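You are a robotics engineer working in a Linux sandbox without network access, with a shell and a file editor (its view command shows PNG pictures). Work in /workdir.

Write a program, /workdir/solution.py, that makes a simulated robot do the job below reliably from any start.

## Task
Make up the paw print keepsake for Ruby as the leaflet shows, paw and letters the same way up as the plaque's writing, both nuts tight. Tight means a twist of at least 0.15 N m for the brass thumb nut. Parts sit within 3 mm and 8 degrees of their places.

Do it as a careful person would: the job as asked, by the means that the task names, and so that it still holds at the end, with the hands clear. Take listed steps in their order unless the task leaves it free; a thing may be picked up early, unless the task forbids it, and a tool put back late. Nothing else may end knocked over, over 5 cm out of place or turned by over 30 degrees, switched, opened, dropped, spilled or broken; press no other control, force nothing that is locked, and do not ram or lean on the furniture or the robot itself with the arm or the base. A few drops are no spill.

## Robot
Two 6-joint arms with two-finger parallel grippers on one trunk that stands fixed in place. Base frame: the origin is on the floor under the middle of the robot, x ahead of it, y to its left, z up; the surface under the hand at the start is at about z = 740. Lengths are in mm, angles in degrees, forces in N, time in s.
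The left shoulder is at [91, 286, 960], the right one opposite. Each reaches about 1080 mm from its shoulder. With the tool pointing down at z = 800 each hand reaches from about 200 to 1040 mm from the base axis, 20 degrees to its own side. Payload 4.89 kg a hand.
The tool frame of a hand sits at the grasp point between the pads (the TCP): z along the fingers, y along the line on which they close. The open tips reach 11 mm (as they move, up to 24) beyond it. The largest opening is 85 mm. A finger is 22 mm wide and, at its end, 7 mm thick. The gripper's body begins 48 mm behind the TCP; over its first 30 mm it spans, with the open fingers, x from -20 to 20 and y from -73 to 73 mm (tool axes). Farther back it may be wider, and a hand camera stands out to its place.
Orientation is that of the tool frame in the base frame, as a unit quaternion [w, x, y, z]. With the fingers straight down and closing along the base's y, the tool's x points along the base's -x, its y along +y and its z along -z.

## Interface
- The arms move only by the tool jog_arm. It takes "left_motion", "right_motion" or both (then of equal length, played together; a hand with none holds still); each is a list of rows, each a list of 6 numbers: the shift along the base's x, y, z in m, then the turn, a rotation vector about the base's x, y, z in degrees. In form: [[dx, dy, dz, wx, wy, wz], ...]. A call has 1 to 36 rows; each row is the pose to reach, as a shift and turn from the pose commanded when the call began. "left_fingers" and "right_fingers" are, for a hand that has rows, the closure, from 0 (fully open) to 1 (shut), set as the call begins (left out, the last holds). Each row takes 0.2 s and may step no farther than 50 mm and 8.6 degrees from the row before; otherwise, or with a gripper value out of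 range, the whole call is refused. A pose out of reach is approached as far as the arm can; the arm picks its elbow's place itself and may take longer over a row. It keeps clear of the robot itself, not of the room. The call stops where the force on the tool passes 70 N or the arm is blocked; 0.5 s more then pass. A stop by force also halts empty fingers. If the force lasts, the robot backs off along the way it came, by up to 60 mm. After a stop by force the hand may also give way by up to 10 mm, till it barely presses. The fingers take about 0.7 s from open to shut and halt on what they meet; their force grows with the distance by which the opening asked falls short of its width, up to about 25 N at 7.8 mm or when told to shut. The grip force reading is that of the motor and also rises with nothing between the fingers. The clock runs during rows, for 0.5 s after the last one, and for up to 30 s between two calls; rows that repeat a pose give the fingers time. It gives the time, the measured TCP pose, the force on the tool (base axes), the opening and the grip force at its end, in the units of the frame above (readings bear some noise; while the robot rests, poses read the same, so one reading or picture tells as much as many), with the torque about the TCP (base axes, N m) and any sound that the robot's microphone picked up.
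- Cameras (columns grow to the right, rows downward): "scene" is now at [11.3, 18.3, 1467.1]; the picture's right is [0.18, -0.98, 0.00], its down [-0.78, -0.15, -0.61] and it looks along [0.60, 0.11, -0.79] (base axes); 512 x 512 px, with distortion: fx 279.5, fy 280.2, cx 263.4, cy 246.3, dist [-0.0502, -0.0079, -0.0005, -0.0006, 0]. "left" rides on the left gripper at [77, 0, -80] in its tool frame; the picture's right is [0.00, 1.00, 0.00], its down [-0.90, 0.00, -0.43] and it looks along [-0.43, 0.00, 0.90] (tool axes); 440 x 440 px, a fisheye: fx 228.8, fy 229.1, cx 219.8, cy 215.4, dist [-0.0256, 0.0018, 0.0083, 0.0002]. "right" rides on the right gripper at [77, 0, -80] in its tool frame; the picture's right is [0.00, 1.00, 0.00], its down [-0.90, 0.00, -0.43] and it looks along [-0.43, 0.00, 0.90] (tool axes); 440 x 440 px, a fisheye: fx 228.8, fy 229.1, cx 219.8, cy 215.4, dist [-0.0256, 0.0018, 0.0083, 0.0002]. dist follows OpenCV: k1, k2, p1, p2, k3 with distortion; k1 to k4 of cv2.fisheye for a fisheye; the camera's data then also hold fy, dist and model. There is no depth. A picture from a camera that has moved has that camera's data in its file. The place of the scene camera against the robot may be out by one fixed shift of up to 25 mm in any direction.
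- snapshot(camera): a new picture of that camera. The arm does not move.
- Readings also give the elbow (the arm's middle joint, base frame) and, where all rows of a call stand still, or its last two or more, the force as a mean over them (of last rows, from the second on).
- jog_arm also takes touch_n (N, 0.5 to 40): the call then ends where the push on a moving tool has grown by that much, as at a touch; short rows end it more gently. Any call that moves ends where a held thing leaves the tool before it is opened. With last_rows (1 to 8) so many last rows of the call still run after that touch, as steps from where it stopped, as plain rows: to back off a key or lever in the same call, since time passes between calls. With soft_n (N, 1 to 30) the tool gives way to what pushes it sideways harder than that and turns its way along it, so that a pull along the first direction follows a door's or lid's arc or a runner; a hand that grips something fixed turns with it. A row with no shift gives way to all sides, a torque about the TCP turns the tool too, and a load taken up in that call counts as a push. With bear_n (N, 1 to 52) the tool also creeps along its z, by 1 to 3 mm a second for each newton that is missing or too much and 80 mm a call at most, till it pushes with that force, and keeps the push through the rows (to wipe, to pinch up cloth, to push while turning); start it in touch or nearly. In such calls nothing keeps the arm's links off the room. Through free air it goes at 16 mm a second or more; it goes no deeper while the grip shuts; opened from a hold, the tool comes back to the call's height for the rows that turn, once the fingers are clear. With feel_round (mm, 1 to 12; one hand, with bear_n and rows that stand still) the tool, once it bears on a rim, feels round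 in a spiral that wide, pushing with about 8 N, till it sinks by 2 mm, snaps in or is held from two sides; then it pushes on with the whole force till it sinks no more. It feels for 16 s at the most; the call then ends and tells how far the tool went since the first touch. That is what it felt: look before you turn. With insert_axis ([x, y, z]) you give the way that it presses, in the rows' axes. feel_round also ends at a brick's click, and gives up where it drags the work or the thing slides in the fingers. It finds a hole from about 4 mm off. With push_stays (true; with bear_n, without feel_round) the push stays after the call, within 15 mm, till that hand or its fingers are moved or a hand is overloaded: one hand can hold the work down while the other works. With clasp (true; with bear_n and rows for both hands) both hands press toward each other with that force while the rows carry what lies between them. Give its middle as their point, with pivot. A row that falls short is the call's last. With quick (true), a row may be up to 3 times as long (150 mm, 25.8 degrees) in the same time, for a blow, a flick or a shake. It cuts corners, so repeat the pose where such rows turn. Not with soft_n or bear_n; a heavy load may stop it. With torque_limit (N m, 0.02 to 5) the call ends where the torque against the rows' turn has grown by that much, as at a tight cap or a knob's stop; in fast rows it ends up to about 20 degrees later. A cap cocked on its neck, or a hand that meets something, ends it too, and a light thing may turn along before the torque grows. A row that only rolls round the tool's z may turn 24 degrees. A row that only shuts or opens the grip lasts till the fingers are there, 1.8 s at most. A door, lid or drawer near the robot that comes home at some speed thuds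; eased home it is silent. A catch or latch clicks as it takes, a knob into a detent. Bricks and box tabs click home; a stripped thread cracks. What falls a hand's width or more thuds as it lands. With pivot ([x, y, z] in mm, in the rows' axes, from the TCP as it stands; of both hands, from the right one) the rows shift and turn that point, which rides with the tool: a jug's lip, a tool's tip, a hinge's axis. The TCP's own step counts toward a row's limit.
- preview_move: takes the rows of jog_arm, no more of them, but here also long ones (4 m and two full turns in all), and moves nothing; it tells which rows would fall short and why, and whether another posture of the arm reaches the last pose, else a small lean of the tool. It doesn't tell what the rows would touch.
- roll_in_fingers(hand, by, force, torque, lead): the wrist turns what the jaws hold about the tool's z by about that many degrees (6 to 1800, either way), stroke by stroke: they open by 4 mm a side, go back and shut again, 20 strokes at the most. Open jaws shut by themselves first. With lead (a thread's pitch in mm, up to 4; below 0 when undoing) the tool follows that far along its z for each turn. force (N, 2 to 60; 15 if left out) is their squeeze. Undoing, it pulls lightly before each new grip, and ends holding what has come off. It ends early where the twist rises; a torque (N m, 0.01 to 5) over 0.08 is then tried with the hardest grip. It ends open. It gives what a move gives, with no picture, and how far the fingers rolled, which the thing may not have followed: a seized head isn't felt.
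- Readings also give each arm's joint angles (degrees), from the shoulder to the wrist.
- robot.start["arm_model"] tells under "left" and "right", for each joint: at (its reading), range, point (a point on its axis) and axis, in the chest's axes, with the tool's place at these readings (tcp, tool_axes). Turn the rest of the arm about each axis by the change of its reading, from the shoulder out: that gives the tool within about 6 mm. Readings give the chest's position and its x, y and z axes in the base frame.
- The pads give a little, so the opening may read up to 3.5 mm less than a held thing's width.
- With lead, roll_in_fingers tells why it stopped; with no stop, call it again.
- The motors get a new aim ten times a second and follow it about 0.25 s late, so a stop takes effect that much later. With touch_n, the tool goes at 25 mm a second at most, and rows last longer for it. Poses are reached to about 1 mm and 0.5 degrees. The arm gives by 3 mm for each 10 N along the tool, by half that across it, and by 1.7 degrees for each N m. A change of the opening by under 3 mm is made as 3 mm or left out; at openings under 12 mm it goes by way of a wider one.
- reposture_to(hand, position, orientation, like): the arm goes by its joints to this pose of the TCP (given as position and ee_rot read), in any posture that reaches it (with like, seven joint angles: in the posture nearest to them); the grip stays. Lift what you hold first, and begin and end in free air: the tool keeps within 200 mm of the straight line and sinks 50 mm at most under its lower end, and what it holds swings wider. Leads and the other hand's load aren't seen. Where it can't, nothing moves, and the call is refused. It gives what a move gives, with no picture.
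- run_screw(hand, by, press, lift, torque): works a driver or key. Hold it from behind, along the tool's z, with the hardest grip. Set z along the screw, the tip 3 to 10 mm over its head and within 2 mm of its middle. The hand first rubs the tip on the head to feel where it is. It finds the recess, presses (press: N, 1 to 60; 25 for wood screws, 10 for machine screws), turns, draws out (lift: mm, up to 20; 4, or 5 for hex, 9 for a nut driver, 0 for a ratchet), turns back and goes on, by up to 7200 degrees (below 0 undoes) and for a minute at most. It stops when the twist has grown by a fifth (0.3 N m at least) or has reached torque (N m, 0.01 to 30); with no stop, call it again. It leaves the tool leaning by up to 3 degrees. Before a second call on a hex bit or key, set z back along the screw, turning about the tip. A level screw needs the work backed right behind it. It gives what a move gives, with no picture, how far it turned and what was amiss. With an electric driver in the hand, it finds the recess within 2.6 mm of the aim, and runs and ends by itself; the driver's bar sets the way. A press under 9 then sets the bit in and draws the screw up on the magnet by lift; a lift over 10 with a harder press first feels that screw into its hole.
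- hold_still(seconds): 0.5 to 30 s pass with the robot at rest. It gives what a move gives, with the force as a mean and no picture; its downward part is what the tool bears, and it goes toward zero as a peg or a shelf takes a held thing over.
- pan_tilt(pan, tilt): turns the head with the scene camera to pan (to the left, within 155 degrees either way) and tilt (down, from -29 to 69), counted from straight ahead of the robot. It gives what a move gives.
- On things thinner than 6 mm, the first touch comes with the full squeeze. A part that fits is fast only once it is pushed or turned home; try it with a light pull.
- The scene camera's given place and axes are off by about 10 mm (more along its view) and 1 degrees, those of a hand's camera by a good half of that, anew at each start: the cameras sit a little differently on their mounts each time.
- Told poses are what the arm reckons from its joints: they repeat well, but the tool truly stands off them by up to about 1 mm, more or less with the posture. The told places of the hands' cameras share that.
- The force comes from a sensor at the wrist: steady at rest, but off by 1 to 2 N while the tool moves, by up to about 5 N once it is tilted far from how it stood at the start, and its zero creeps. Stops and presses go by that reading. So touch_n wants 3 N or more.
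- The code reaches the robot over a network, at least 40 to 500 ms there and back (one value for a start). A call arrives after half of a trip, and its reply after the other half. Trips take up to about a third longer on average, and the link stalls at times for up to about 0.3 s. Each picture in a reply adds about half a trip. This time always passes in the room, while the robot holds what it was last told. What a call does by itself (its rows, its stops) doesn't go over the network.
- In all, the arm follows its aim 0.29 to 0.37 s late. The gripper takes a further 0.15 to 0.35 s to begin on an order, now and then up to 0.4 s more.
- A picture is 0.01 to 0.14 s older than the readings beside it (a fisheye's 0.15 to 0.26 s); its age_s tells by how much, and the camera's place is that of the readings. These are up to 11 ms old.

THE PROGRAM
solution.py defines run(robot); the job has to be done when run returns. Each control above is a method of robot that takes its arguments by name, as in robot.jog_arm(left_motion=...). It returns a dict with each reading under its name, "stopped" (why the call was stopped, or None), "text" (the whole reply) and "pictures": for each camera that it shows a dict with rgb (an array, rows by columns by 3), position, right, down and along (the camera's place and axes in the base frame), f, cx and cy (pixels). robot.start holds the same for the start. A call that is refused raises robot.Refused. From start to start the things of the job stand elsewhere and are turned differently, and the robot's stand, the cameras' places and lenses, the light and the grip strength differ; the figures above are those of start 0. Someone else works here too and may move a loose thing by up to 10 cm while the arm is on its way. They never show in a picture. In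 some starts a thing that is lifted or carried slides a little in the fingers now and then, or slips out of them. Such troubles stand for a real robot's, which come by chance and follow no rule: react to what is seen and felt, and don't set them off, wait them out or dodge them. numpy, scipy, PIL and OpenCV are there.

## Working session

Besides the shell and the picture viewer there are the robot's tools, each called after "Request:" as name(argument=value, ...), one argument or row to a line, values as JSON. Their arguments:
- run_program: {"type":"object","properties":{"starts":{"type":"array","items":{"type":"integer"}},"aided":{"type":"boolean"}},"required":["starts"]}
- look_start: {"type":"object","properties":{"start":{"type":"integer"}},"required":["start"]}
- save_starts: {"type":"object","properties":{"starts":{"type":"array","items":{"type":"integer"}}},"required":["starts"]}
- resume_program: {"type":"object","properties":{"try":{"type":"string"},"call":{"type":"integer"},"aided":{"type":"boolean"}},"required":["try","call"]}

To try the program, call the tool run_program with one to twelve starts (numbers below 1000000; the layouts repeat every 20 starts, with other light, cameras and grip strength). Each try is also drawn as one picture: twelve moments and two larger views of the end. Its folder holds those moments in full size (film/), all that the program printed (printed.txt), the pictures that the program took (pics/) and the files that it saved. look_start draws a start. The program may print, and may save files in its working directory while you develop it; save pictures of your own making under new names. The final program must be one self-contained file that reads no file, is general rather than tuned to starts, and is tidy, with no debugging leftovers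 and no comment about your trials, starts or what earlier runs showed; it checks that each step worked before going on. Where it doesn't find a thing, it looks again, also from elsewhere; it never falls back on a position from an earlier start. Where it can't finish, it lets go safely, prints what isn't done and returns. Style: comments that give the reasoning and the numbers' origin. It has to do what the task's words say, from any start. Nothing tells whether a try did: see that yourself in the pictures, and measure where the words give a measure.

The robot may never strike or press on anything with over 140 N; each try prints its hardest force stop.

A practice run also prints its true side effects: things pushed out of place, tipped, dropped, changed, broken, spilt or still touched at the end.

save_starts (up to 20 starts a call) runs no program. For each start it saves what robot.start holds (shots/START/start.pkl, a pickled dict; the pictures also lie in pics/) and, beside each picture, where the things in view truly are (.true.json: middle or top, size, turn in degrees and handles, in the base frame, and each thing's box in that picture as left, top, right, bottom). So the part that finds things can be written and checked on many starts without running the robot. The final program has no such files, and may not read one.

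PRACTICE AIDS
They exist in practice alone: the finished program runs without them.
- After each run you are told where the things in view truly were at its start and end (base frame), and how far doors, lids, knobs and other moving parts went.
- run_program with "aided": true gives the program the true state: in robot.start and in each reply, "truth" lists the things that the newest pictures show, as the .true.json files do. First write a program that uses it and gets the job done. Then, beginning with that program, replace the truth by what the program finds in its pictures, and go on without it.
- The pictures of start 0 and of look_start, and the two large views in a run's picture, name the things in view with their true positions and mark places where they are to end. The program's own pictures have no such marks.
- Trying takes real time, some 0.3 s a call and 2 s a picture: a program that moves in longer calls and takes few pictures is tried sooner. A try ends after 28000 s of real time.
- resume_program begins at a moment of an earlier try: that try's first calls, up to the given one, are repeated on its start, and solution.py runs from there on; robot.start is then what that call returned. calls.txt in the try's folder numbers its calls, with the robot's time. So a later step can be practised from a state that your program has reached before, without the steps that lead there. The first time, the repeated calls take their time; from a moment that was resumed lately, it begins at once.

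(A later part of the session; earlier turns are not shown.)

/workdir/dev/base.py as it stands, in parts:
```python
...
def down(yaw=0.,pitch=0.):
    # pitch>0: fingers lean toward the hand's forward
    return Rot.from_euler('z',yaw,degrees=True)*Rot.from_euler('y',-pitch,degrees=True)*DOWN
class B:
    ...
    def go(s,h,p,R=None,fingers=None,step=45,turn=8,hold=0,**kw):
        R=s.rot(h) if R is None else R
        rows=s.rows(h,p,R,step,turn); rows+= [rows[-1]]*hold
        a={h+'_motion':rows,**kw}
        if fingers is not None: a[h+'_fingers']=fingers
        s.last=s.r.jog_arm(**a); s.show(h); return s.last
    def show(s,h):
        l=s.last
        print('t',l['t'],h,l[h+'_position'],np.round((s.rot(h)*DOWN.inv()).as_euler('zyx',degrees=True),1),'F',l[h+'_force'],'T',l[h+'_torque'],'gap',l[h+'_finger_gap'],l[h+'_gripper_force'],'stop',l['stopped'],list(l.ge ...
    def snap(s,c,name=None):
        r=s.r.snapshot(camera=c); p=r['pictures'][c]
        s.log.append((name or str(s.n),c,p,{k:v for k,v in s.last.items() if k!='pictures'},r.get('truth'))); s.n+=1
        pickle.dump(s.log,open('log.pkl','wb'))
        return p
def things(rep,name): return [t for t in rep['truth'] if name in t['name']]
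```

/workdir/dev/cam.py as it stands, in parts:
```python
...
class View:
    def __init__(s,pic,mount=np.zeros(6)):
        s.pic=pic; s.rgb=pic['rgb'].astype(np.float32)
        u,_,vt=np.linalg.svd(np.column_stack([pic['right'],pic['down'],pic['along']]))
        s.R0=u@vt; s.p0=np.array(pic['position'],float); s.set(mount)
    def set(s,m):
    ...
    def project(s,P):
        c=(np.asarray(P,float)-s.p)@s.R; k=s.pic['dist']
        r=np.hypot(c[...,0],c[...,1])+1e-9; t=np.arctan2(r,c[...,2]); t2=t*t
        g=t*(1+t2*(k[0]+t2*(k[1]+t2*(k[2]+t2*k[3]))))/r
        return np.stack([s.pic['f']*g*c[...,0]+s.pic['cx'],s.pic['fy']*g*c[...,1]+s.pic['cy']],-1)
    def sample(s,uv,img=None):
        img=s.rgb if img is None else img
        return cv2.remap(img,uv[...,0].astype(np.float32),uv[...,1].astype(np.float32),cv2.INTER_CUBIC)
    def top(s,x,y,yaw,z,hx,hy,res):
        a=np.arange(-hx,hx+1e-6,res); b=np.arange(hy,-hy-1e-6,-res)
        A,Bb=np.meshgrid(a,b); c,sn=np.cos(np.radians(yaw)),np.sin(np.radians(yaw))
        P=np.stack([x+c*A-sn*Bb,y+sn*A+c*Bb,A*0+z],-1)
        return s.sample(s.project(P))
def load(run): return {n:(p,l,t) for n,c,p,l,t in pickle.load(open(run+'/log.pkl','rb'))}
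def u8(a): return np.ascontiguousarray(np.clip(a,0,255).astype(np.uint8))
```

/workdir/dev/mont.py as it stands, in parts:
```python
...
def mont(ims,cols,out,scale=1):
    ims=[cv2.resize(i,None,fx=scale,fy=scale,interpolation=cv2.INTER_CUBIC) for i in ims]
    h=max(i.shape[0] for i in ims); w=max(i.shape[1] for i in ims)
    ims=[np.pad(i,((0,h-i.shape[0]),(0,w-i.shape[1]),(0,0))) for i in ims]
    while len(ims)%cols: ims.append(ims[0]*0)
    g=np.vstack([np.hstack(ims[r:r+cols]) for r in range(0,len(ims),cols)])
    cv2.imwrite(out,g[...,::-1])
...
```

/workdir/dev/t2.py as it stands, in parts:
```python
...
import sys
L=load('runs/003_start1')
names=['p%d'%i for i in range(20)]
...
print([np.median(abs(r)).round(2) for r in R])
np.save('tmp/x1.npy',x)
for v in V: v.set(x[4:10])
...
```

View /workdir/tmp/m.png

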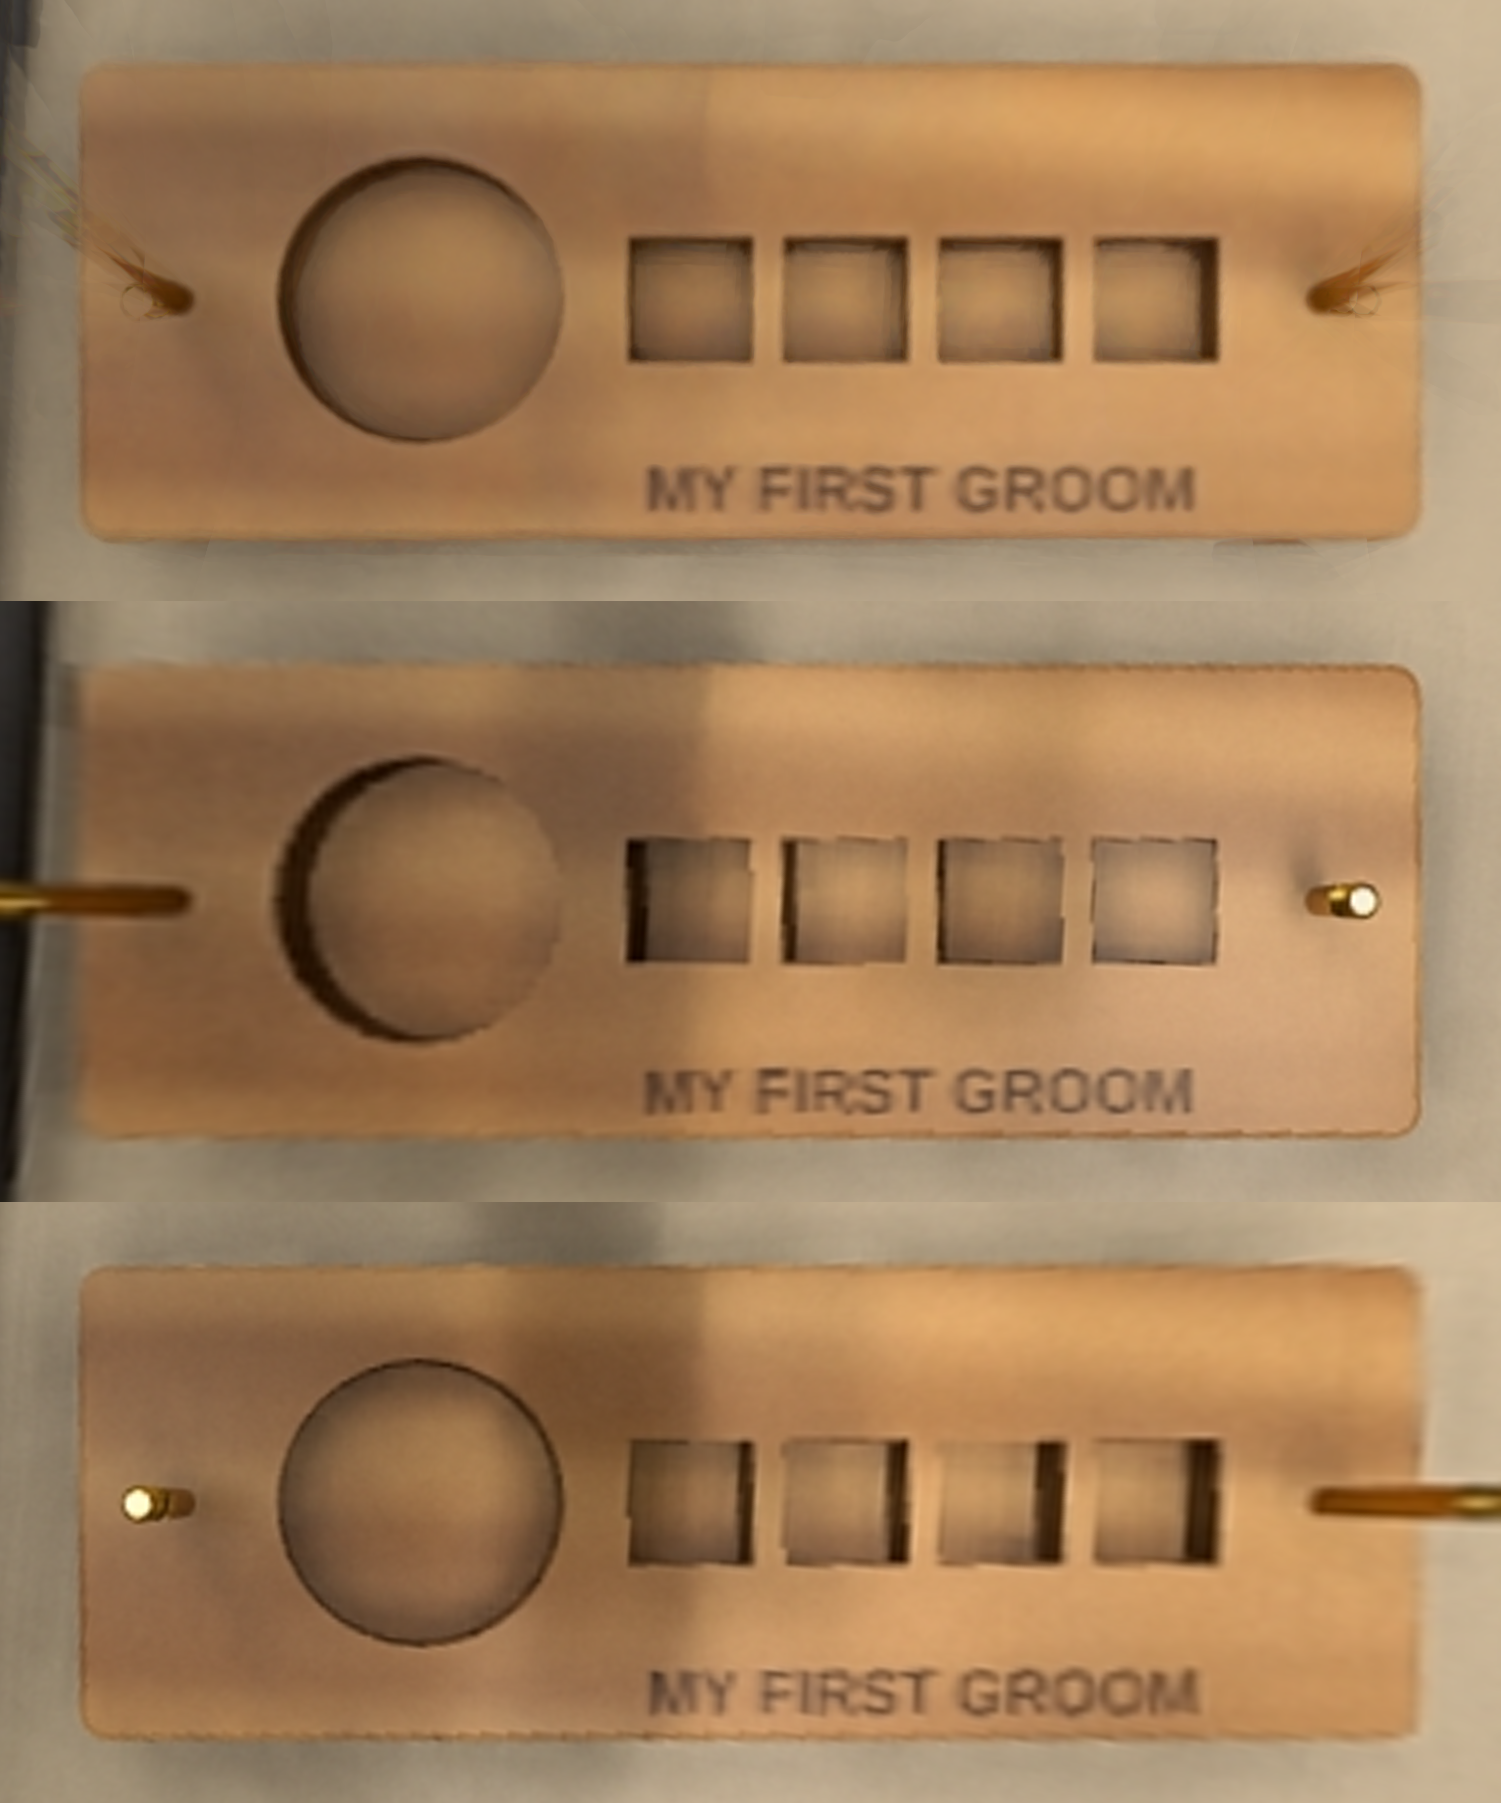

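```bash
cd /workdir; cat > dev/e3.py <<'EOF'
def run(robot):
    b=B(robot)
    t=things(robot.start,'oak')[0]; pl=np.array(t['centre'],float); a=np.radians(t['yaw'])
    for h,p in (('left',[700,300,850]),('right',[700,-300,850])):
        b.go(h,p,down(0))
        def rel(d,n=1,hold=0,**kw):
            rows=[[*(np.array(d)*k/n/1000).tolist(),0,0,0] for k in range(1,n+1)]; rows+=[rows[-1]]*hold
            b.last=robot.jog_arm(**{h+'_motion':rows},**kw); print(d,n,hold,end=' '); b.show(h)
        for i in range(3): rel([0,0,0])
        b.last=robot.hold_still(seconds=2); b.show(h)
        for i in range(3): rel([.3,0,0])
        for i in range(3): rel([0,0,-5],3)
        for i in range(2): rel([0,0,-5],3,touch_n=4)
        rel([0,0,25],1);rel([20,0,0],1);rel([-20,0,0],1);rel([0,20,0],1);rel([0,-20,0],1); rel([0,0,0],1,3)
    S=[pl[:2]+s*114.5*np.array([np.cos(a),np.sin(a)]) for s in (-1,1)]
    s=min(S,key=lambda s:np.hypot(*(s-[60,420])))
    b.go('left',[*s,850],down(0),fingers=.6)
    b.go('left',[*s,792],down(0))
    b.go('left',[*s,792],down(0),fingers=1,hold=4)
    for k in range(1,6):
        b.go('left',[s[0]-55*k,s[1],792],down(0),step=10); print(things(b.last,'oak'))
    b.go('left',[s[0]-275,s[1],792],down(0),fingers=.6,hold=4)
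    b.go('left',[s[0]-275,s[1],900],down(0))
    b.snap('left'); b.snap('scene')
EOF
cat dev/base.py dev/e3.py > solution.py
```

```text
(no output)
```

Request:
run_program(
  starts=[13],
  aided=true,
)

```text
start 13: the program ran to its end; ended at 63 s after 50 calls; force stops 0; side effects: none; picture: runs/004_start13/film.png
truly, at the start (base frame, mm): oak plaque middle [884.0, 10.0, 767.0], turned 119.0 degrees; paw cast middle [905.0, 320.0, 752.0], turned -90.0 degrees; red letter block middle [790.0, 220.0, 753.0], turned -82.0 degrees; yellow letter block middle [795.0, 342.0, 753.0], turned -96.0 degrees; green letter block middle [900.0, 222.0, 753.0], turned -100.0 degrees; blue letter block middle [820.0, 280.0, 753.0], turned -85.0 degrees; acrylic pane middle [908.0, -330.0, 758.0], turned -99.0 degrees; spacer sleeve middle [816.0, -220.0, 752.0], turned -99.0 degrees; spacer sleeve middle [807.0, -279.0, 752.0], turned -99.0 degrees; brass thumb nut middle [797.0, -343.0, 751.0], turned -99.0 degrees; brass thumb nut middle [788.0, -404.0, 751.0], turned -99.0 degrees; keepsake parts tray middle [846.0, -320.0, 747.0], turned -99.0 degrees; keepsake parts tray middle [850.0, 280.0, 746.0], turned -90.0 degrees; teal t-shirt middle [684.0, 596.0, 786.0], its own corners (two of the hem, then the upper outer ends) [[641.0, 498.0, 742.0], [660.0, 530.0, 741.0], [724.0, 500.0, 770.0], [709.0, 500.0, 744.0]], the middle of its top edge [705.0, 655.0, 819.0], 13% lying open
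truly, at the end (base frame, mm): oak plaque middle [655.0, 53.0, 767.0], turned 150.0 degrees; paw cast middle [905.0, 320.0, 752.0], turned -90.0 degrees; red letter block middle [790.0, 220.0, 753.0], turned -82.0 degrees; yellow letter block middle [795.0, 342.0, 753.0], turned -96.0 degrees; green letter block middle [900.0, 222.0, 753.0], turned -100.0 degrees; acrylic pane middle [908.0, -330.0, 758.0], turned -99.0 degrees; spacer sleeve middle [816.0, -220.0, 752.0], turned -99.0 degrees; spacer sleeve middle [807.0, -279.0, 752.0], turned -99.0 degrees; brass thumb nut middle [797.0, -343.0, 751.0], turned -99.0 degrees; brass thumb nut middle [788.0, -404.0, 751.0], turned -99.0 degrees; keepsake parts tray middle [846.0, -320.0, 747.0], turned -99.0 degrees; keepsake parts tray middle [850.0, 280.0, 746.0], turned -90.0 degrees
0.  -0. ] F [-0.1, 0.0, -0.1] T [-0.01, -0.02, -0.01] gap 85.1 0.1 stop None []
[-20, 0, 0] 1 0 t 40.7 right [700.6, -299.5, 849.6] [ 0.1 -0.1  0. ] F [0.2, -0.2, -0.1] T [0.03, 0.05, -0.02] gap 85.1 0.1 stop None []
[0, 20, 0] 1 0 t 41.6 right [701.2, -280.1, 849.8] [ 0.1  0.  -0. ] F [-0.1, -0.4, 0.0] T [0.07, -0.04, -0.01] gap 85.1 0.0 stop None []
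[0, -20, 0] 1 0 t 42.5 right [701.1, -300.2, 849.8] [ 0.1 -0.1  0.1] F [0.1, 0.1, 0.0] T [-0.02, 0.03, -0.01] gap 85.1 0.1 stop None []
[0, 0, 0] 1 3 t 44.0 right [701.1, -300.1, 849.8] [ 0.1 -0.1  0. ] F [-0.1, 0.3, 0.0] T [-0.03, 0.0, -0.01] gap 85.1 0.0 stop None []
t 46.8 left [829.0, 111.2, 850.1] [ 0.   0.  -0.1] F [-0.4, -0.3, 1.0] T [0.02, -0.06, 0.01] gap 33.7 0.1 stop None []
t 48.8 left [828.5, 108.9, 792.2] [ 0.   0.  -0.1] F [0.0, -0.6, 1.3] T [0.09, 0.01, 0.02] gap 33.7 0.1 stop None []
t 50.7 left [828.4, 110.0, 792.2] [ 0.  0. -0.] F [0.1, -0.6, 1.6] T [0.12, 0.05, -0.02] gap 5.9 39.9 stop None []
t 52.6 left [773.8, 110.8, 791.0] [ 0.  -0.1 -0. ] F [0.6, -0.4, 0.8] T [0.04, -0.02, 0.02] gap 5.9 39.7 stop None []
[{'name': 'oak plaque', 'centre': [845.0, 19.0, 767.0], 'size': [270.0, 96.0, 53.0], 'yaw': 127.0, 'tilt': 0, 'foot_top_z': [740.0, 793.0]}]
t 54.5 left [717.8, 109.4, 791.8] [ 0.1 -0.1  0. ] F [1.0, -0.1, 0.8] T [0.01, 0.0, 0.02] gap 5.9 40.1 stop None []
[{'name': 'oak plaque', 'centre': [800.0, 27.0, 767.0], 'size': [270.0, 96.0, 53.0], 'yaw': 134.0, 'tilt': 0, 'foot_top_z': [740.0, 794.0]}]
t 56.4 left [664.1, 110.7, 792.1] [ 0.  -0.1 -0. ] F [1.0, -0.5, 0.7] T [0.09, 0.08, 0.01] gap 5.9 40.0 stop None []
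[{'name': 'oak plaque', 'centre': [755.0, 38.0, 767.0], 'size': [270.0, 96.0, 53.0], 'yaw': 141.0, 'tilt': 0, 'foot_top_z': [740.0, 794.0]}]
t 58.3 left [608.3, 110.3, 792.3] [ 0.1  0.3 -0. ] F [0.9, -0.4, 0.5] T [0.07, 0.04, 0.04] gap 5.9 40.9 stop None []
[{'name': 'oak plaque', 'centre': [705.0, 46.0, 767.0], 'size': [270.0, 96.0, 53.0], 'yaw': 146.0, 'tilt': 0, 'foot_top_z': [740.0, 794.0]}]
t 60.2 left [553.9, 110.1, 792.2] [-0.3 -0.1 -0. ] F [0.9, -0.6, 0.4] T [0.09, 0.07, 0.04] gap 5.9 40.0 stop None []
[{'name': 'oak plaque', 'centre': [655.0, 53.0, 767.0], 'size': [270.0, 96.0, 53.0], 'yaw': 150.0, 'tilt': 0, 'foot_top_z': [740.0, 794.0]}]
t 61.9 left [552.8, 109.7, 792.1] [ 0.2 -0.1  0. ] F [0.3, 0.3, 0.9] T [-0.05, 0.03, 0.01] gap 34.0 0.1 stop None []
t 63.2 left [553.5, 109.6, 900.6] [-0.2  0.2  0.3] F [-0.1, -0.1, -0.1] T [0.0, -0.02, 0.0] gap 34.0 0.1 stop None []
```

```bash
cd /workdir; head -40 runs/004_start13/printed.txt | sed 's/ F .*//'
```

```text
t 1.7 left [699.5, 299.8, 850.6] [ 0.   0.1 -0. ]
[0, 0, 0] 1 0 t 2.6 left [699.4, 299.8, 850.2] [ 0.  0. -0.]
[0, 0, 0] 1 0 t 3.5 left [699.4, 299.8, 850.2] [ 0.  0. -0.]
[0, 0, 0] 1 0 t 4.4 left [699.4, 299.9, 850.2] [ 0.  0. -0.]
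t 6.9 left [699.4, 299.9, 850.2] [ 0.  0. -0.]
[0.3, 0, 0] 1 0 t 7.8 left [700.2, 299.9, 850.1] [ 0.  0. -0.]
[0.3, 0, 0] 1 0 t 8.7 left [700.1, 299.9, 850.0] [ 0.  0. -0.]
[0.3, 0, 0] 1 0 t 9.6 left [700.1, 299.9, 850.1] [ 0.  0. -0.]
[0, 0, -5] 3 0 t 10.9 left [700.4, 299.8, 845.3] [ 0.  0. -0.]
[0, 0, -5] 3 0 t 12.2 left [700.3, 300.0, 840.2] [ 0.  0. -0.]
[0, 0, -5] 3 0 t 13.5 left [700.1, 299.8, 835.1] [ 0.  0. -0.]
[0, 0, -5] 3 0 t 14.8 left [700.6, 299.8, 830.4] [ 0.  0. -0.]
[0, 0, -5] 3 0 t 16.1 left [700.5, 300.0, 825.5] [ 0.  0. -0.]
[0, 0, 25] 1 0 t 17.0 left [700.1, 299.8, 849.8] [ 0.  0. -0.]
[20, 0, 0] 1 0 t 17.9 left [720.8, 299.8, 850.0] [ 0.   0.1 -0. ]
[-20, 0, 0] 1 0 t 18.8 left [700.6, 300.1, 850.1] [ 0.  -0.1 -0. ]
[0, 20, 0] 1 0 t 19.7 left [700.6, 320.1, 850.1] [ 0.   0.  -0.1]
[0, -20, 0] 1 0 t 20.6 left [700.4, 300.2, 850.0] [ 0.  0. -0.]
[0, 0, 0] 1 3 t 22.1 left [700.3, 300.2, 850.1] [ 0.  0. -0.]
t 23.6 right [699.9, -299.6, 850.0] [ 0.1  0.1 -0.1]
[0, 0, 0] 1 0 t 24.5 right [700.0, -299.8, 850.0] [ 0.1 -0.1  0. ]
[0, 0, 0] 1 0 t 25.4 right [699.9, -299.8, 850.0] [ 0.1 -0.1  0. ]
[0, 0, 0] 1 0 t 26.3 right [699.9, -299.8, 850.0] [ 0.1 -0.1  0. ]
t 28.9 right [699.9, -299.8, 850.0] [ 0.1  0.  -0. ]
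[0.3, 0, 0] 1 0 t 29.8 right [699.9, -299.8, 850.0] [ 0.1 -0.1  0. ]
[0.3, 0, 0] 1 0 t 30.6 right [700.9, -299.9, 850.0] [ 0.1  0.  -0. ]
[0.3, 0, 0] 1 0 t 31.6 right [700.9, -299.9, 850.0] [ 0.1  0.  -0. ]
[0, 0, -5] 3 0 t 32.8 right [700.9, -299.7, 845.1] [ 0.1 -0.1  0. ]
[0, 0, -5] 3 0 t 34.1 right [701.1, -299.9, 839.8] [ 0.1  0.  -0. ]
[0, 0, -5] 3 0 t 35.4 right [701.1, -299.8, 835.2] [ 0.1 -0.1  0. ]
[0, 0, -5] 3 0 t 36.7 right [701.3, -299.6, 830.3] [ 0.1 -0.1  0. ]
[0, 0, -5] 3 0 t 38.0 right [701.2, -299.5, 825.0] [ 0.1  0.  -0. ]
[0, 0, 25] 1 0 t 38.9 right [700.9, -299.7, 849.5] [ 0.1 -0.1  0. ]
[20, 0, 0] 1 0 t 39.8 right [720.6, -300.0, 849.5] [ 0.1  0.  -0. ]
[-20, 0, 0] 1 0 t 40.7 right [700.6, -299.5, 849.6] [ 0.1 -0.1  0. ]
[0, 20, 0] 1 0 t 41.6 right [701.2, -280.1, 849.8] [ 0.1  0.  -0. ]
[0, -20, 0] 1 0 t 42.5 right [701.1, -300.2, 849.8] [ 0.1 -0.1  0.1]
[0, 0, 0] 1 3 t 44.0 right [701.1, -300.1, 849.8] [ 0.1 -0.1  0. ]
t 46.8 left [829.0, 111.2, 850.1] [ 0.   0.  -0.1]
t 48.8 left [828.5, 108.9, 792.2] [ 0.   0.  -0.1]
```

View /workdir/runs/004_start13/film.png

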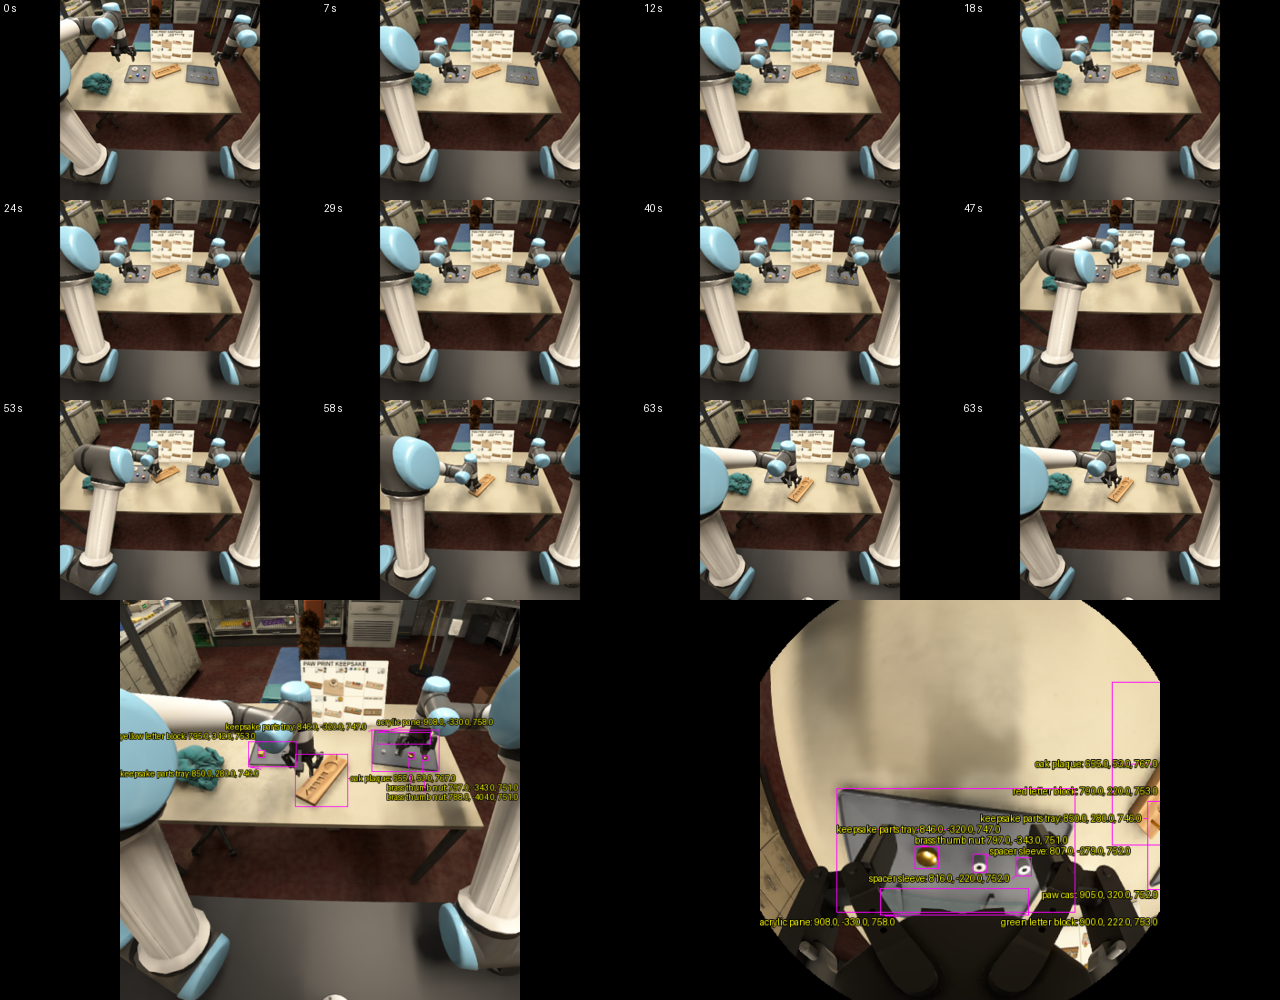

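```bash
cd /workdir; cat > dev/t3.py <<'EOF'
from cam import *; from mont import mont
import pickle,json
# scene top views
def proj(p,P):
    R=np.column_stack([p['right'],p['down'],p['along']]); c=(P-p['position'])@R
    x,y=c[...,0]/c[...,2],c[...,1]/c[...,2]; k=p['dist']; r2=x*x+y*y
    g=1+r2*(k[0]+r2*(k[1]+r2*k[4]))
    xd=x*g+2*k[2]*x*y+k[3]*(r2+2*x*x); yd=y*g+k[2]*(r2+2*y*y)+2*k[3]*x*y
    return np.stack([p['f']*xd+p['cx'],p['fy']*yd+p['cy']],-1)
ims=[]
for i in [0,3,5,7,10,11,13,14,18]:
    p=pickle.load(open(f'shots/{i}/start.pkl','rb'))['pictures']['scene']
    X,Y=np.meshgrid(np.arange(1200,299,-2.5),np.arange(800,-601,-2.5),indexing='ij')
    uv=proj(p,np.stack([X,Y,X*0+745],-1)).astype(np.float32)
    im=cv2.remap(p['rgb'],uv[...,0],uv[...,1],cv2.INTER_CUBIC)
    for x in range(400,1200,100): cv2.putText(im,str(x),(0,int((1200-x)/2.5)+3),0,.35,(255,255,0))
    for y in range(-600,800,200): cv2.putText(im,'|'+str(y),(int((800-y)/2.5),355),0,.35,(255,255,0))
    cv2.putText(im,str(i),(500,25),0,.8,(255,255,0),2)
    ims.append(im)
mont(ims,3,'tmp/m1.png')
L=load('runs/003_start1'); x=np.load('tmp/x1.npy')
ims=[]
def t(n,c,yaw,z,h,m): 
    return u8(View(L[n][0],m).top(*c,yaw,z,h,h,h/150))
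m=x[4:10]
ims+=[t('t2',(904.5,420.3),-90,760,36,m),t('t0',(904.5,420.3),-90,760,36,m),t('t3',(904.5,420.3),-90,760,36,m)]
for c,y in (((790,320),-82),((795,442),-96),((900,322),-100),((820,380),-85)): ims.append(t('t1' if c[0]<850 else 't2',(c[0]-.5,c[1]+.3),y,762,18,m))
z=np.zeros(6)
ims+=[t('r1',(801,-211),-90,760,18,z),t('r4',(799,-151),-90,760,18,z),t('r2',(801,-211),-90,760,18,z),t('r1',(804,-276),-90,754,22,z),t('r5',(806,-337),-90,754,22,z),t('r3',(806,-337),-90,754,22,z),t('r4',(905,-126),-90,762,36,z),t('r6',(913,-356),-90,762,36,z)]
mont(ims,5,'tmp/m.png')
EOF
python3 dev/t3.py
```

```text
(no output)
```

View /workdir/tmp/m1.png

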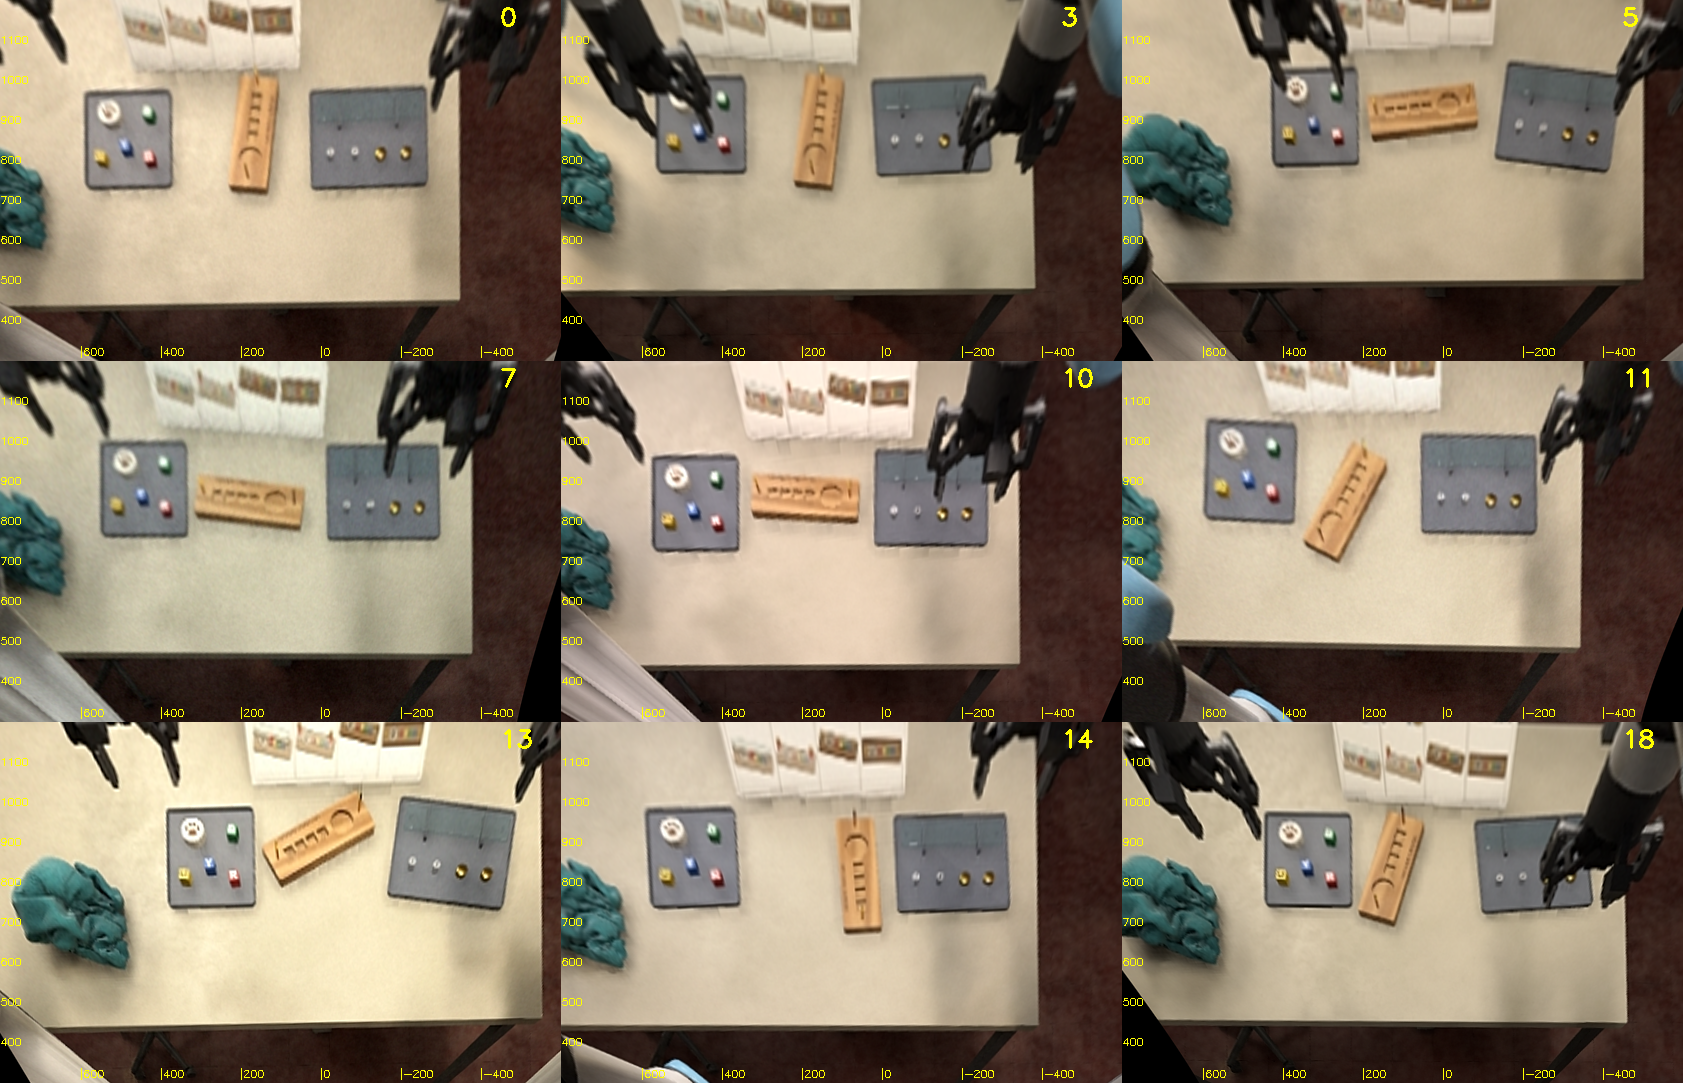

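View /workdir/tmp/m.png

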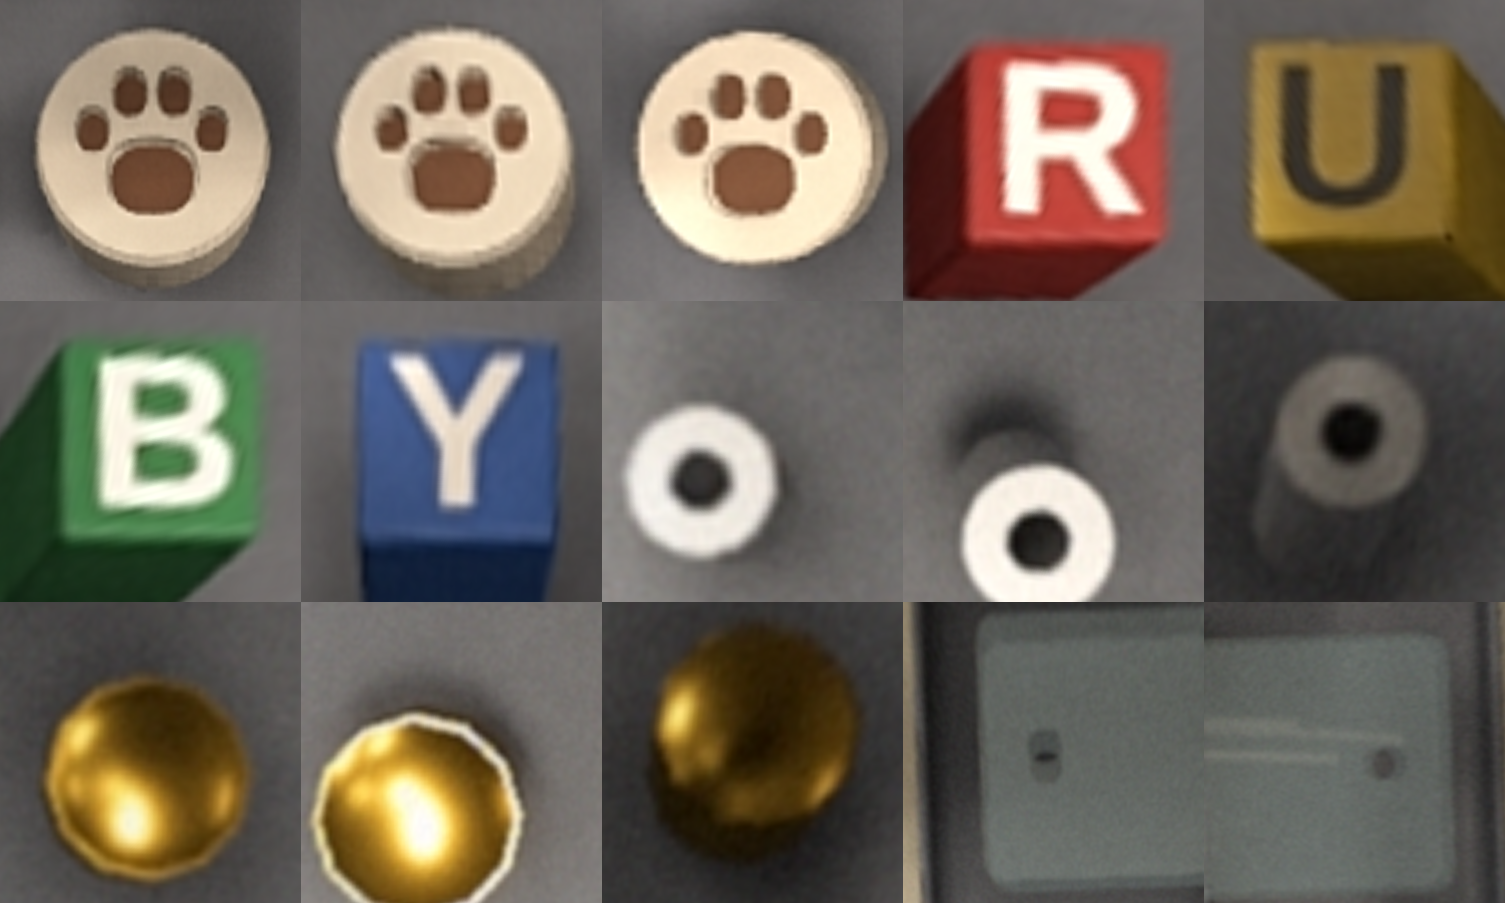

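```bash
cd /workdir; cat > dev/t4.py <<'EOF'
from cam import *; import json
def loc(t,x,y,z):
    a=np.radians(t['yaw']); return np.array([t['centre'][0]+x*np.cos(a)-y*np.sin(a),t['centre'][1]+x*np.sin(a)+y*np.cos(a),z])
for i in range(20):
    s=pickle.load(open(f'shots/{i}/start.pkl','rb'))
    T={}
    for c in ['scene','left','right']:
        for x in json.load(open(f'shots/{i}/pics/000_{c}.true.json'))['things']: T[x['name']+str(x.get('size',[0])[0])]=x
    for c in ['left','right']:
        v=View(s['pictures'][c])
        def col(P):
            a=v.sample(v.project(np.array(P))[None])[0]; a=a[a.mean(1)>35]
            if len(a)==0: return '      -        '
            m=np.median(a,0)+1; return '%3d %5.2f %5.2f'%(m.mean(),np.log(m[0]/m[1]),np.log(m[1]/m[2]))
        pl=T['oak plaque270.0']; y0=s[c+'_position'][1]
        tr=T.get('keepsake parts tray%d.0'%(220 if c=='left' else 290))
        g=v.rgb.mean(2); noise=np.median(abs(g-cv2.blur(g,(3,3)))[130:200,150:290])
        print(i,c[0],'table',col([[x,y0+y,740] for x in range(540,700,10) for y in range(-80,80,10)]),'| oak',col([loc(pl,x,y,760) for x in range(-120,120,5) for y in (-22,25,35)]),'| tray',col([loc(tr,x,y,744) for x in range(-90,90,5) for y in (-90,-80,0)]) if tr else '', '| noise %.2f'%noise, 'f',v.pic['f'])
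EOF
python3 dev/t4.py
```

```text
0 l table 204  0.09  0.16 | oak 104  0.33  0.38 | tray 144  0.04 -0.01 | noise 0.52 f 228.8
0 r table 144  0.09  0.16 | oak 165  0.23  0.28 | tray 126  0.02 -0.02 | noise 1.15 f 228.8
1 l table 206  0.10  0.18 | oak 134  0.34  0.50 | tray 141  0.03 -0.00 | noise 0.44 f 228.8
1 r table 167  0.09  0.18 | oak 168  0.26  0.34 | tray 121  0.02  0.00 | noise 0.81 f 228.8
2 l table 179  0.09  0.17 | oak 136  0.32  0.44 | tray 102  0.01 -0.02 | noise 0.52 f 228.8
2 r table 140  0.08  0.16 | oak 133  0.28  0.39 | tray  94  0.01 -0.03 | noise 0.93 f 228.8
3 l table 154  0.08  0.17 | oak 122  0.31  0.45 | tray 105  0.01 -0.01 | noise 1.15 f 228.8
3 r table 182  0.11  0.19 | oak 149  0.28  0.47 | tray  | noise 0.63 f 228.8
4 l table 172  0.04  0.16 | oak 143  0.25  0.43 | tray  | noise 0.48 f 228.8
4 r table 159  0.06  0.18 | oak 159  0.24  0.36 | tray 105 -0.03 -0.02 | noise 1.04 f 228.8
5 l table 186  0.08  0.20 | oak 139  0.32  0.52 | tray 126  0.01  0.04 | noise 0.37 f 228.8
5 r table 157  0.07  0.18 | oak 202  0.17  0.24 | tray 124  0.00 -0.01 | noise 0.41 f 228.8
6 l table 206  0.08  0.19 | oak 156  0.32  0.48 | tray 131  0.03  0.02 | noise 1.04 f 228.8
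6 r table 168  0.09  0.19 | oak 174  0.25  0.39 | tray 139  0.01  0.02 | noise 0.63 f 228.8
7 l table 193  0.09  0.17 | oak 167  0.29  0.46 | tray 128  0.02  0.00 | noise 0.74 f 228.8
7 r table 148  0.13  0.31 | oak 147  0.29  0.50 | tray  | noise 0.33 f 228.8
8 l table 200  0.02  0.13 | oak 169  0.21  0.39 | tray  | noise 0.41 f 228.8
8 r table 153  0.04  0.11 | oak 176  0.13  0.26 | tray 108 -0.04 -0.06 | noise 0.89 f 228.8
9 l table 176  0.04  0.15 | oak 140  0.24  0.42 | tray 102 -0.02 -0.04 | noise 0.78 f 228.8
9 r table 154  0.11  0.20 | oak 164  0.28  0.42 | tray  | noise 0.74 f 228.8
10 l table 191  0.07  0.13 | oak 142  0.30  0.44 | tray 123 -0.00 -0.04 | noise 0.56 f 228.8
10 r table 169  0.08  0.16 | oak 176  0.24  0.30 | tray 116  0.01 -0.03 | noise 0.37 f 228.8
11 l table 214  0.08  0.16 | oak  54  0.11  0.14 | tray  | noise 0.89 f 228.8
11 r table 161  0.11  0.18 | oak 183  0.26  0.38 | tray 134  0.04  0.00 | noise 0.96 f 228.8
12 l table 212  0.07  0.22 | oak 161  0.30  0.50 | tray 150  0.03  0.06 | noise 0.78 f 228.8
12 r table 173  0.06  0.19 | oak 204  0.13  0.27 | tray 128 -0.01  0.03 | noise 0.41 f 228.8
13 l table 216  0.05  0.17 | oak 175  0.24  0.45 | tray 145 -0.00  0.01 | noise 0.41 f 228.8
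13 r table 171  0.09  0.20 | oak 166  0.26  0.40 | tray 130  0.02  0.03 | noise 0.44 f 228.8
14 l table 166  0.08  0.15 | oak 164  0.25  0.40 | tray  | noise 1.22 f 228.8
14 r table 171  0.09  0.12 | oak 185  0.24  0.30 | tray 115  0.02 -0.06 | noise 1.07 f 228.8
15 l table 217  0.09  0.20 | oak 134  0.28  0.60 | tray 140  0.02  0.02 | noise 0.30 f 228.8
15 r table  51  0.60  0.26 | oak 252  0.00  0.04 | tray  | noise 0.78 f 228.8
16 l table 206  0.10  0.19 | oak 173  0.29  0.48 | tray 128  0.04  0.03 | noise 1.00 f 228.8
16 r table 148  0.06  0.17 | oak 161  0.20  0.30 | tray 108 -0.02 -0.01 | noise 0.56 f 228.8
17 l table 173  0.07  0.16 | oak 133  0.31  0.45 | tray 111  0.01 -0.00 | noise 1.11 f 228.8
17 r table 157  0.07  0.15 | oak 149  0.28  0.38 | tray 112  0.00 -0.03 | noise 0.41 f 228.8
18 l table 173  0.05  0.15 | oak 137  0.23  0.43 | tray 111 -0.02 -0.01 | noise 0.37 f 228.8
18 r table 156  0.04  0.17 | oak 149  0.19  0.31 | tray  | noise 0.48 f 228.8
19 l table 160  0.05  0.13 | oak 153  0.27  0.43 | tray  | noise 0.67 f 228.8
19 r table 174  0.07  0.15 | oak 161  0.24  0.33 | tray 134 -0.00 -0.01 | noise 1.33 f 228.8
```

```bash
cd /workdir; cat > dev/t5.py <<'EOF'
from cam import *
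L=load('runs/003_start1')
np.set_printoptions(precision=2,suppress=True,linewidth=200)
def rel(p,l,h):
    q=l[h+'_ee_rot']; R=Rot.from_quat([*q[1:],q[0]]).as_matrix(); v=View(p)
    return np.r_[R.T@(v.p0-l[h+'_position']),Rot.from_matrix(R.T@v.R0).as_euler('ZXY',degrees=True)]
for h,pre in (('left','p'),('right','r')):
    A=np.array([rel(p,l,h) for n,(p,l,t) in L.items() if n[0]==pre]); print(h,A.mean(0),A.std(0))
for i in range(6):
    s=pickle.load(open(f'shots/{i}/start.pkl','rb'))
    print(i,rel(s['pictures']['left'],s,'left'),rel(s['pictures']['right'],s,'right'))
EOF
python3 dev/t5.py; ls runs/003_start1/pics | head -12
```

```text
left [ 77.21   0.12 -79.88  89.96 -25.48   0.02] [0.6  0.68 0.19 0.05 0.06 0.07]
right [ 76.97  -0.07 -79.85  89.96 -25.49   0.05] [0.25 0.15 0.14 0.04 0.07 0.04]
0 [ 76.2   -0.2  -79.9   90.09 -25.53  -0.03] [ 76.9    0.1  -79.7   90.02 -25.52  -0.06]
1 [ 77.74   0.64 -79.76  89.95 -25.43   0.04] [ 77.    -0.1  -79.7   89.96 -25.47   0.05]
2 [ 77.2   -1.15 -80.    89.88 -25.42   0.  ] [ 76.9   -0.2  -79.6   89.99 -25.42   0.03]
3 [ 77.3   -0.5  -79.9   89.99 -25.51   0.03] [ 76.7   -0.04 -79.9   89.93 -25.47   0.03]
4 [ 77.8   -0.1  -80.    90.02 -25.57  -0.03] [ 76.7   -0.15 -80.    89.96 -25.56   0.  ]
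5 [ 76.2   -0.5  -79.9   90.13 -25.42  -0.01] [ 76.9    0.   -79.8   90.11 -25.46  -0.05]
000_left.json
000_left.png
000_right.json
000_right.png
000_scene.json
000_scene.png
009_left.json
009_left.png
011_left.json
011_left.png
014_left.json
014_left.png
```

```bash
cd /workdir; cat > dev/t6.py <<'EOF'
from cam import *
L=load('runs/003_start1')
np.set_printoptions(precision=2,suppress=True,linewidth=200)
s=pickle.load(open('shots/1/start.pkl','rb'))
RC=Rot.from_euler('ZXY',[90,-25.5,0],degrees=True).as_matrix()
def tcp(p):
    v=View(p); R=v.R0@RC.T; return v.p0-R@[77,0,-80]
T=[(0,0,900,0,0),(0,0,850,0,0),(-40,0,850,0,0),(40,0,850,0,0),(0,70,830,0,0),(0,-70,830,0,0),(0,0,850,45,0),(0,0,850,90,0),(0,60,830,90,0),(0,0,850,135,0),(0,0,850,90,20),(0,0,850,0,20),(-40,0,850,0,-20),(0,0,850,-45,0),(0,0,850,-90,0),(0,-60,830,-90,0),(0,0,850,-90,20),(0,0,850,-135,0),(0,0,850,-170,0),(0,0,850,-90,0)]
cmd=tcp(s['pictures']['left']); rd=np.array(s['left_position'])
for k,t in enumerate(T):
    tg=np.array([826+t[0],102+t[1],t[2]]); cmd=cmd+tg-rd
    p,l,_=L['p%d'%k]; rd=np.array(l['left_position'])
    print(k,'cam-cmd',tcp(p)-cmd,'read-cmd',rd-cmd,'read-cam',rd-tcp(p))
EOF
python3 dev/t6.py
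```

```text
0 cam-cmd [-0.44 -0.32  0.17] read-cmd [ 0.34 -0.99  0.14] read-cam [ 0.77 -0.67 -0.03]
1 cam-cmd [0.5  0.35 0.6 ] read-cmd [ 1.04 -0.29  0.84] read-cam [ 0.54 -0.64  0.24]
2 cam-cmd [-0.31  0.26 -0.01] read-cmd [ 0.24 -0.49  0.44] read-cam [ 0.55 -0.75  0.45]
3 cam-cmd [-0.25  0.28 -0.11] read-cmd [ 0.34 -0.29  0.04] read-cam [ 0.58 -0.57  0.15]
4 cam-cmd [-0.47  0.05  0.23] read-cmd [ 0.44 -0.49  0.24] read-cam [ 0.9  -0.54  0.01]
5 cam-cmd [-0.34 -0.19 -0.43] read-cmd [ 0.44 -0.99 -0.16] read-cam [ 0.77 -0.8   0.27]
6 cam-cmd [-0.75  0.3   0.12] read-cmd [ 0.24 -0.29  0.14] read-cam [ 0.98 -0.59  0.02]
7 cam-cmd [-0.33 -0.01  0.02] read-cmd [ 0.64 -0.59  0.24] read-cam [ 0.96 -0.58  0.21]
8 cam-cmd [-0.32 -0.02  0.1 ] read-cmd [ 0.94 -0.59  0.04] read-cam [ 1.26 -0.57 -0.06]
9 cam-cmd [-0.19  0.43 -0.33] read-cmd [ 0.74 -0.49 -0.26] read-cam [ 0.93 -0.92  0.07]
10 cam-cmd [-0.38  0.04  0.32] read-cmd [ 0.44 -0.49  0.24] read-cam [ 0.81 -0.53 -0.08]
11 cam-cmd [0.2  0.2  0.29] read-cmd [ 0.64 -0.09  0.34] read-cam [ 0.43 -0.29  0.05]
12 cam-cmd [-0.49  0.1  -0.04] read-cmd [ 0.34 -0.49  0.34] read-cam [ 0.83 -0.59  0.38]
13 cam-cmd [ 0.02 -0.34  0.43] read-cmd [ 0.84 -0.79  0.44] read-cam [ 0.82 -0.45  0.01]
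14 cam-cmd [-0.42  0.22  0.64] read-cmd [ 0.54 -0.39  0.74] read-cam [ 0.95 -0.61  0.1 ]
15 cam-cmd [0.06 0.01 0.25] read-cmd [ 0.84 -0.69  0.44] read-cam [ 0.77 -0.7   0.19]
16 cam-cmd [-0.19  0.2   0.08] read-cmd [ 0.44 -0.09  0.44] read-cam [ 0.62 -0.29  0.36]
17 cam-cmd [ 0.57 -0.16 -0.19] read-cmd [ 1.14 -0.69  0.04] read-cam [ 0.57 -0.53  0.23]
18 cam-cmd [-0.14 -0.2  -0.09] read-cmd [ 0.74 -0.69  0.04] read-cam [ 0.87 -0.49  0.13]
19 cam-cmd [-0.37 -0.36  0.01] read-cmd [ 0.44 -0.79  0.14] read-cam [ 0.81 -0.43  0.12]
```

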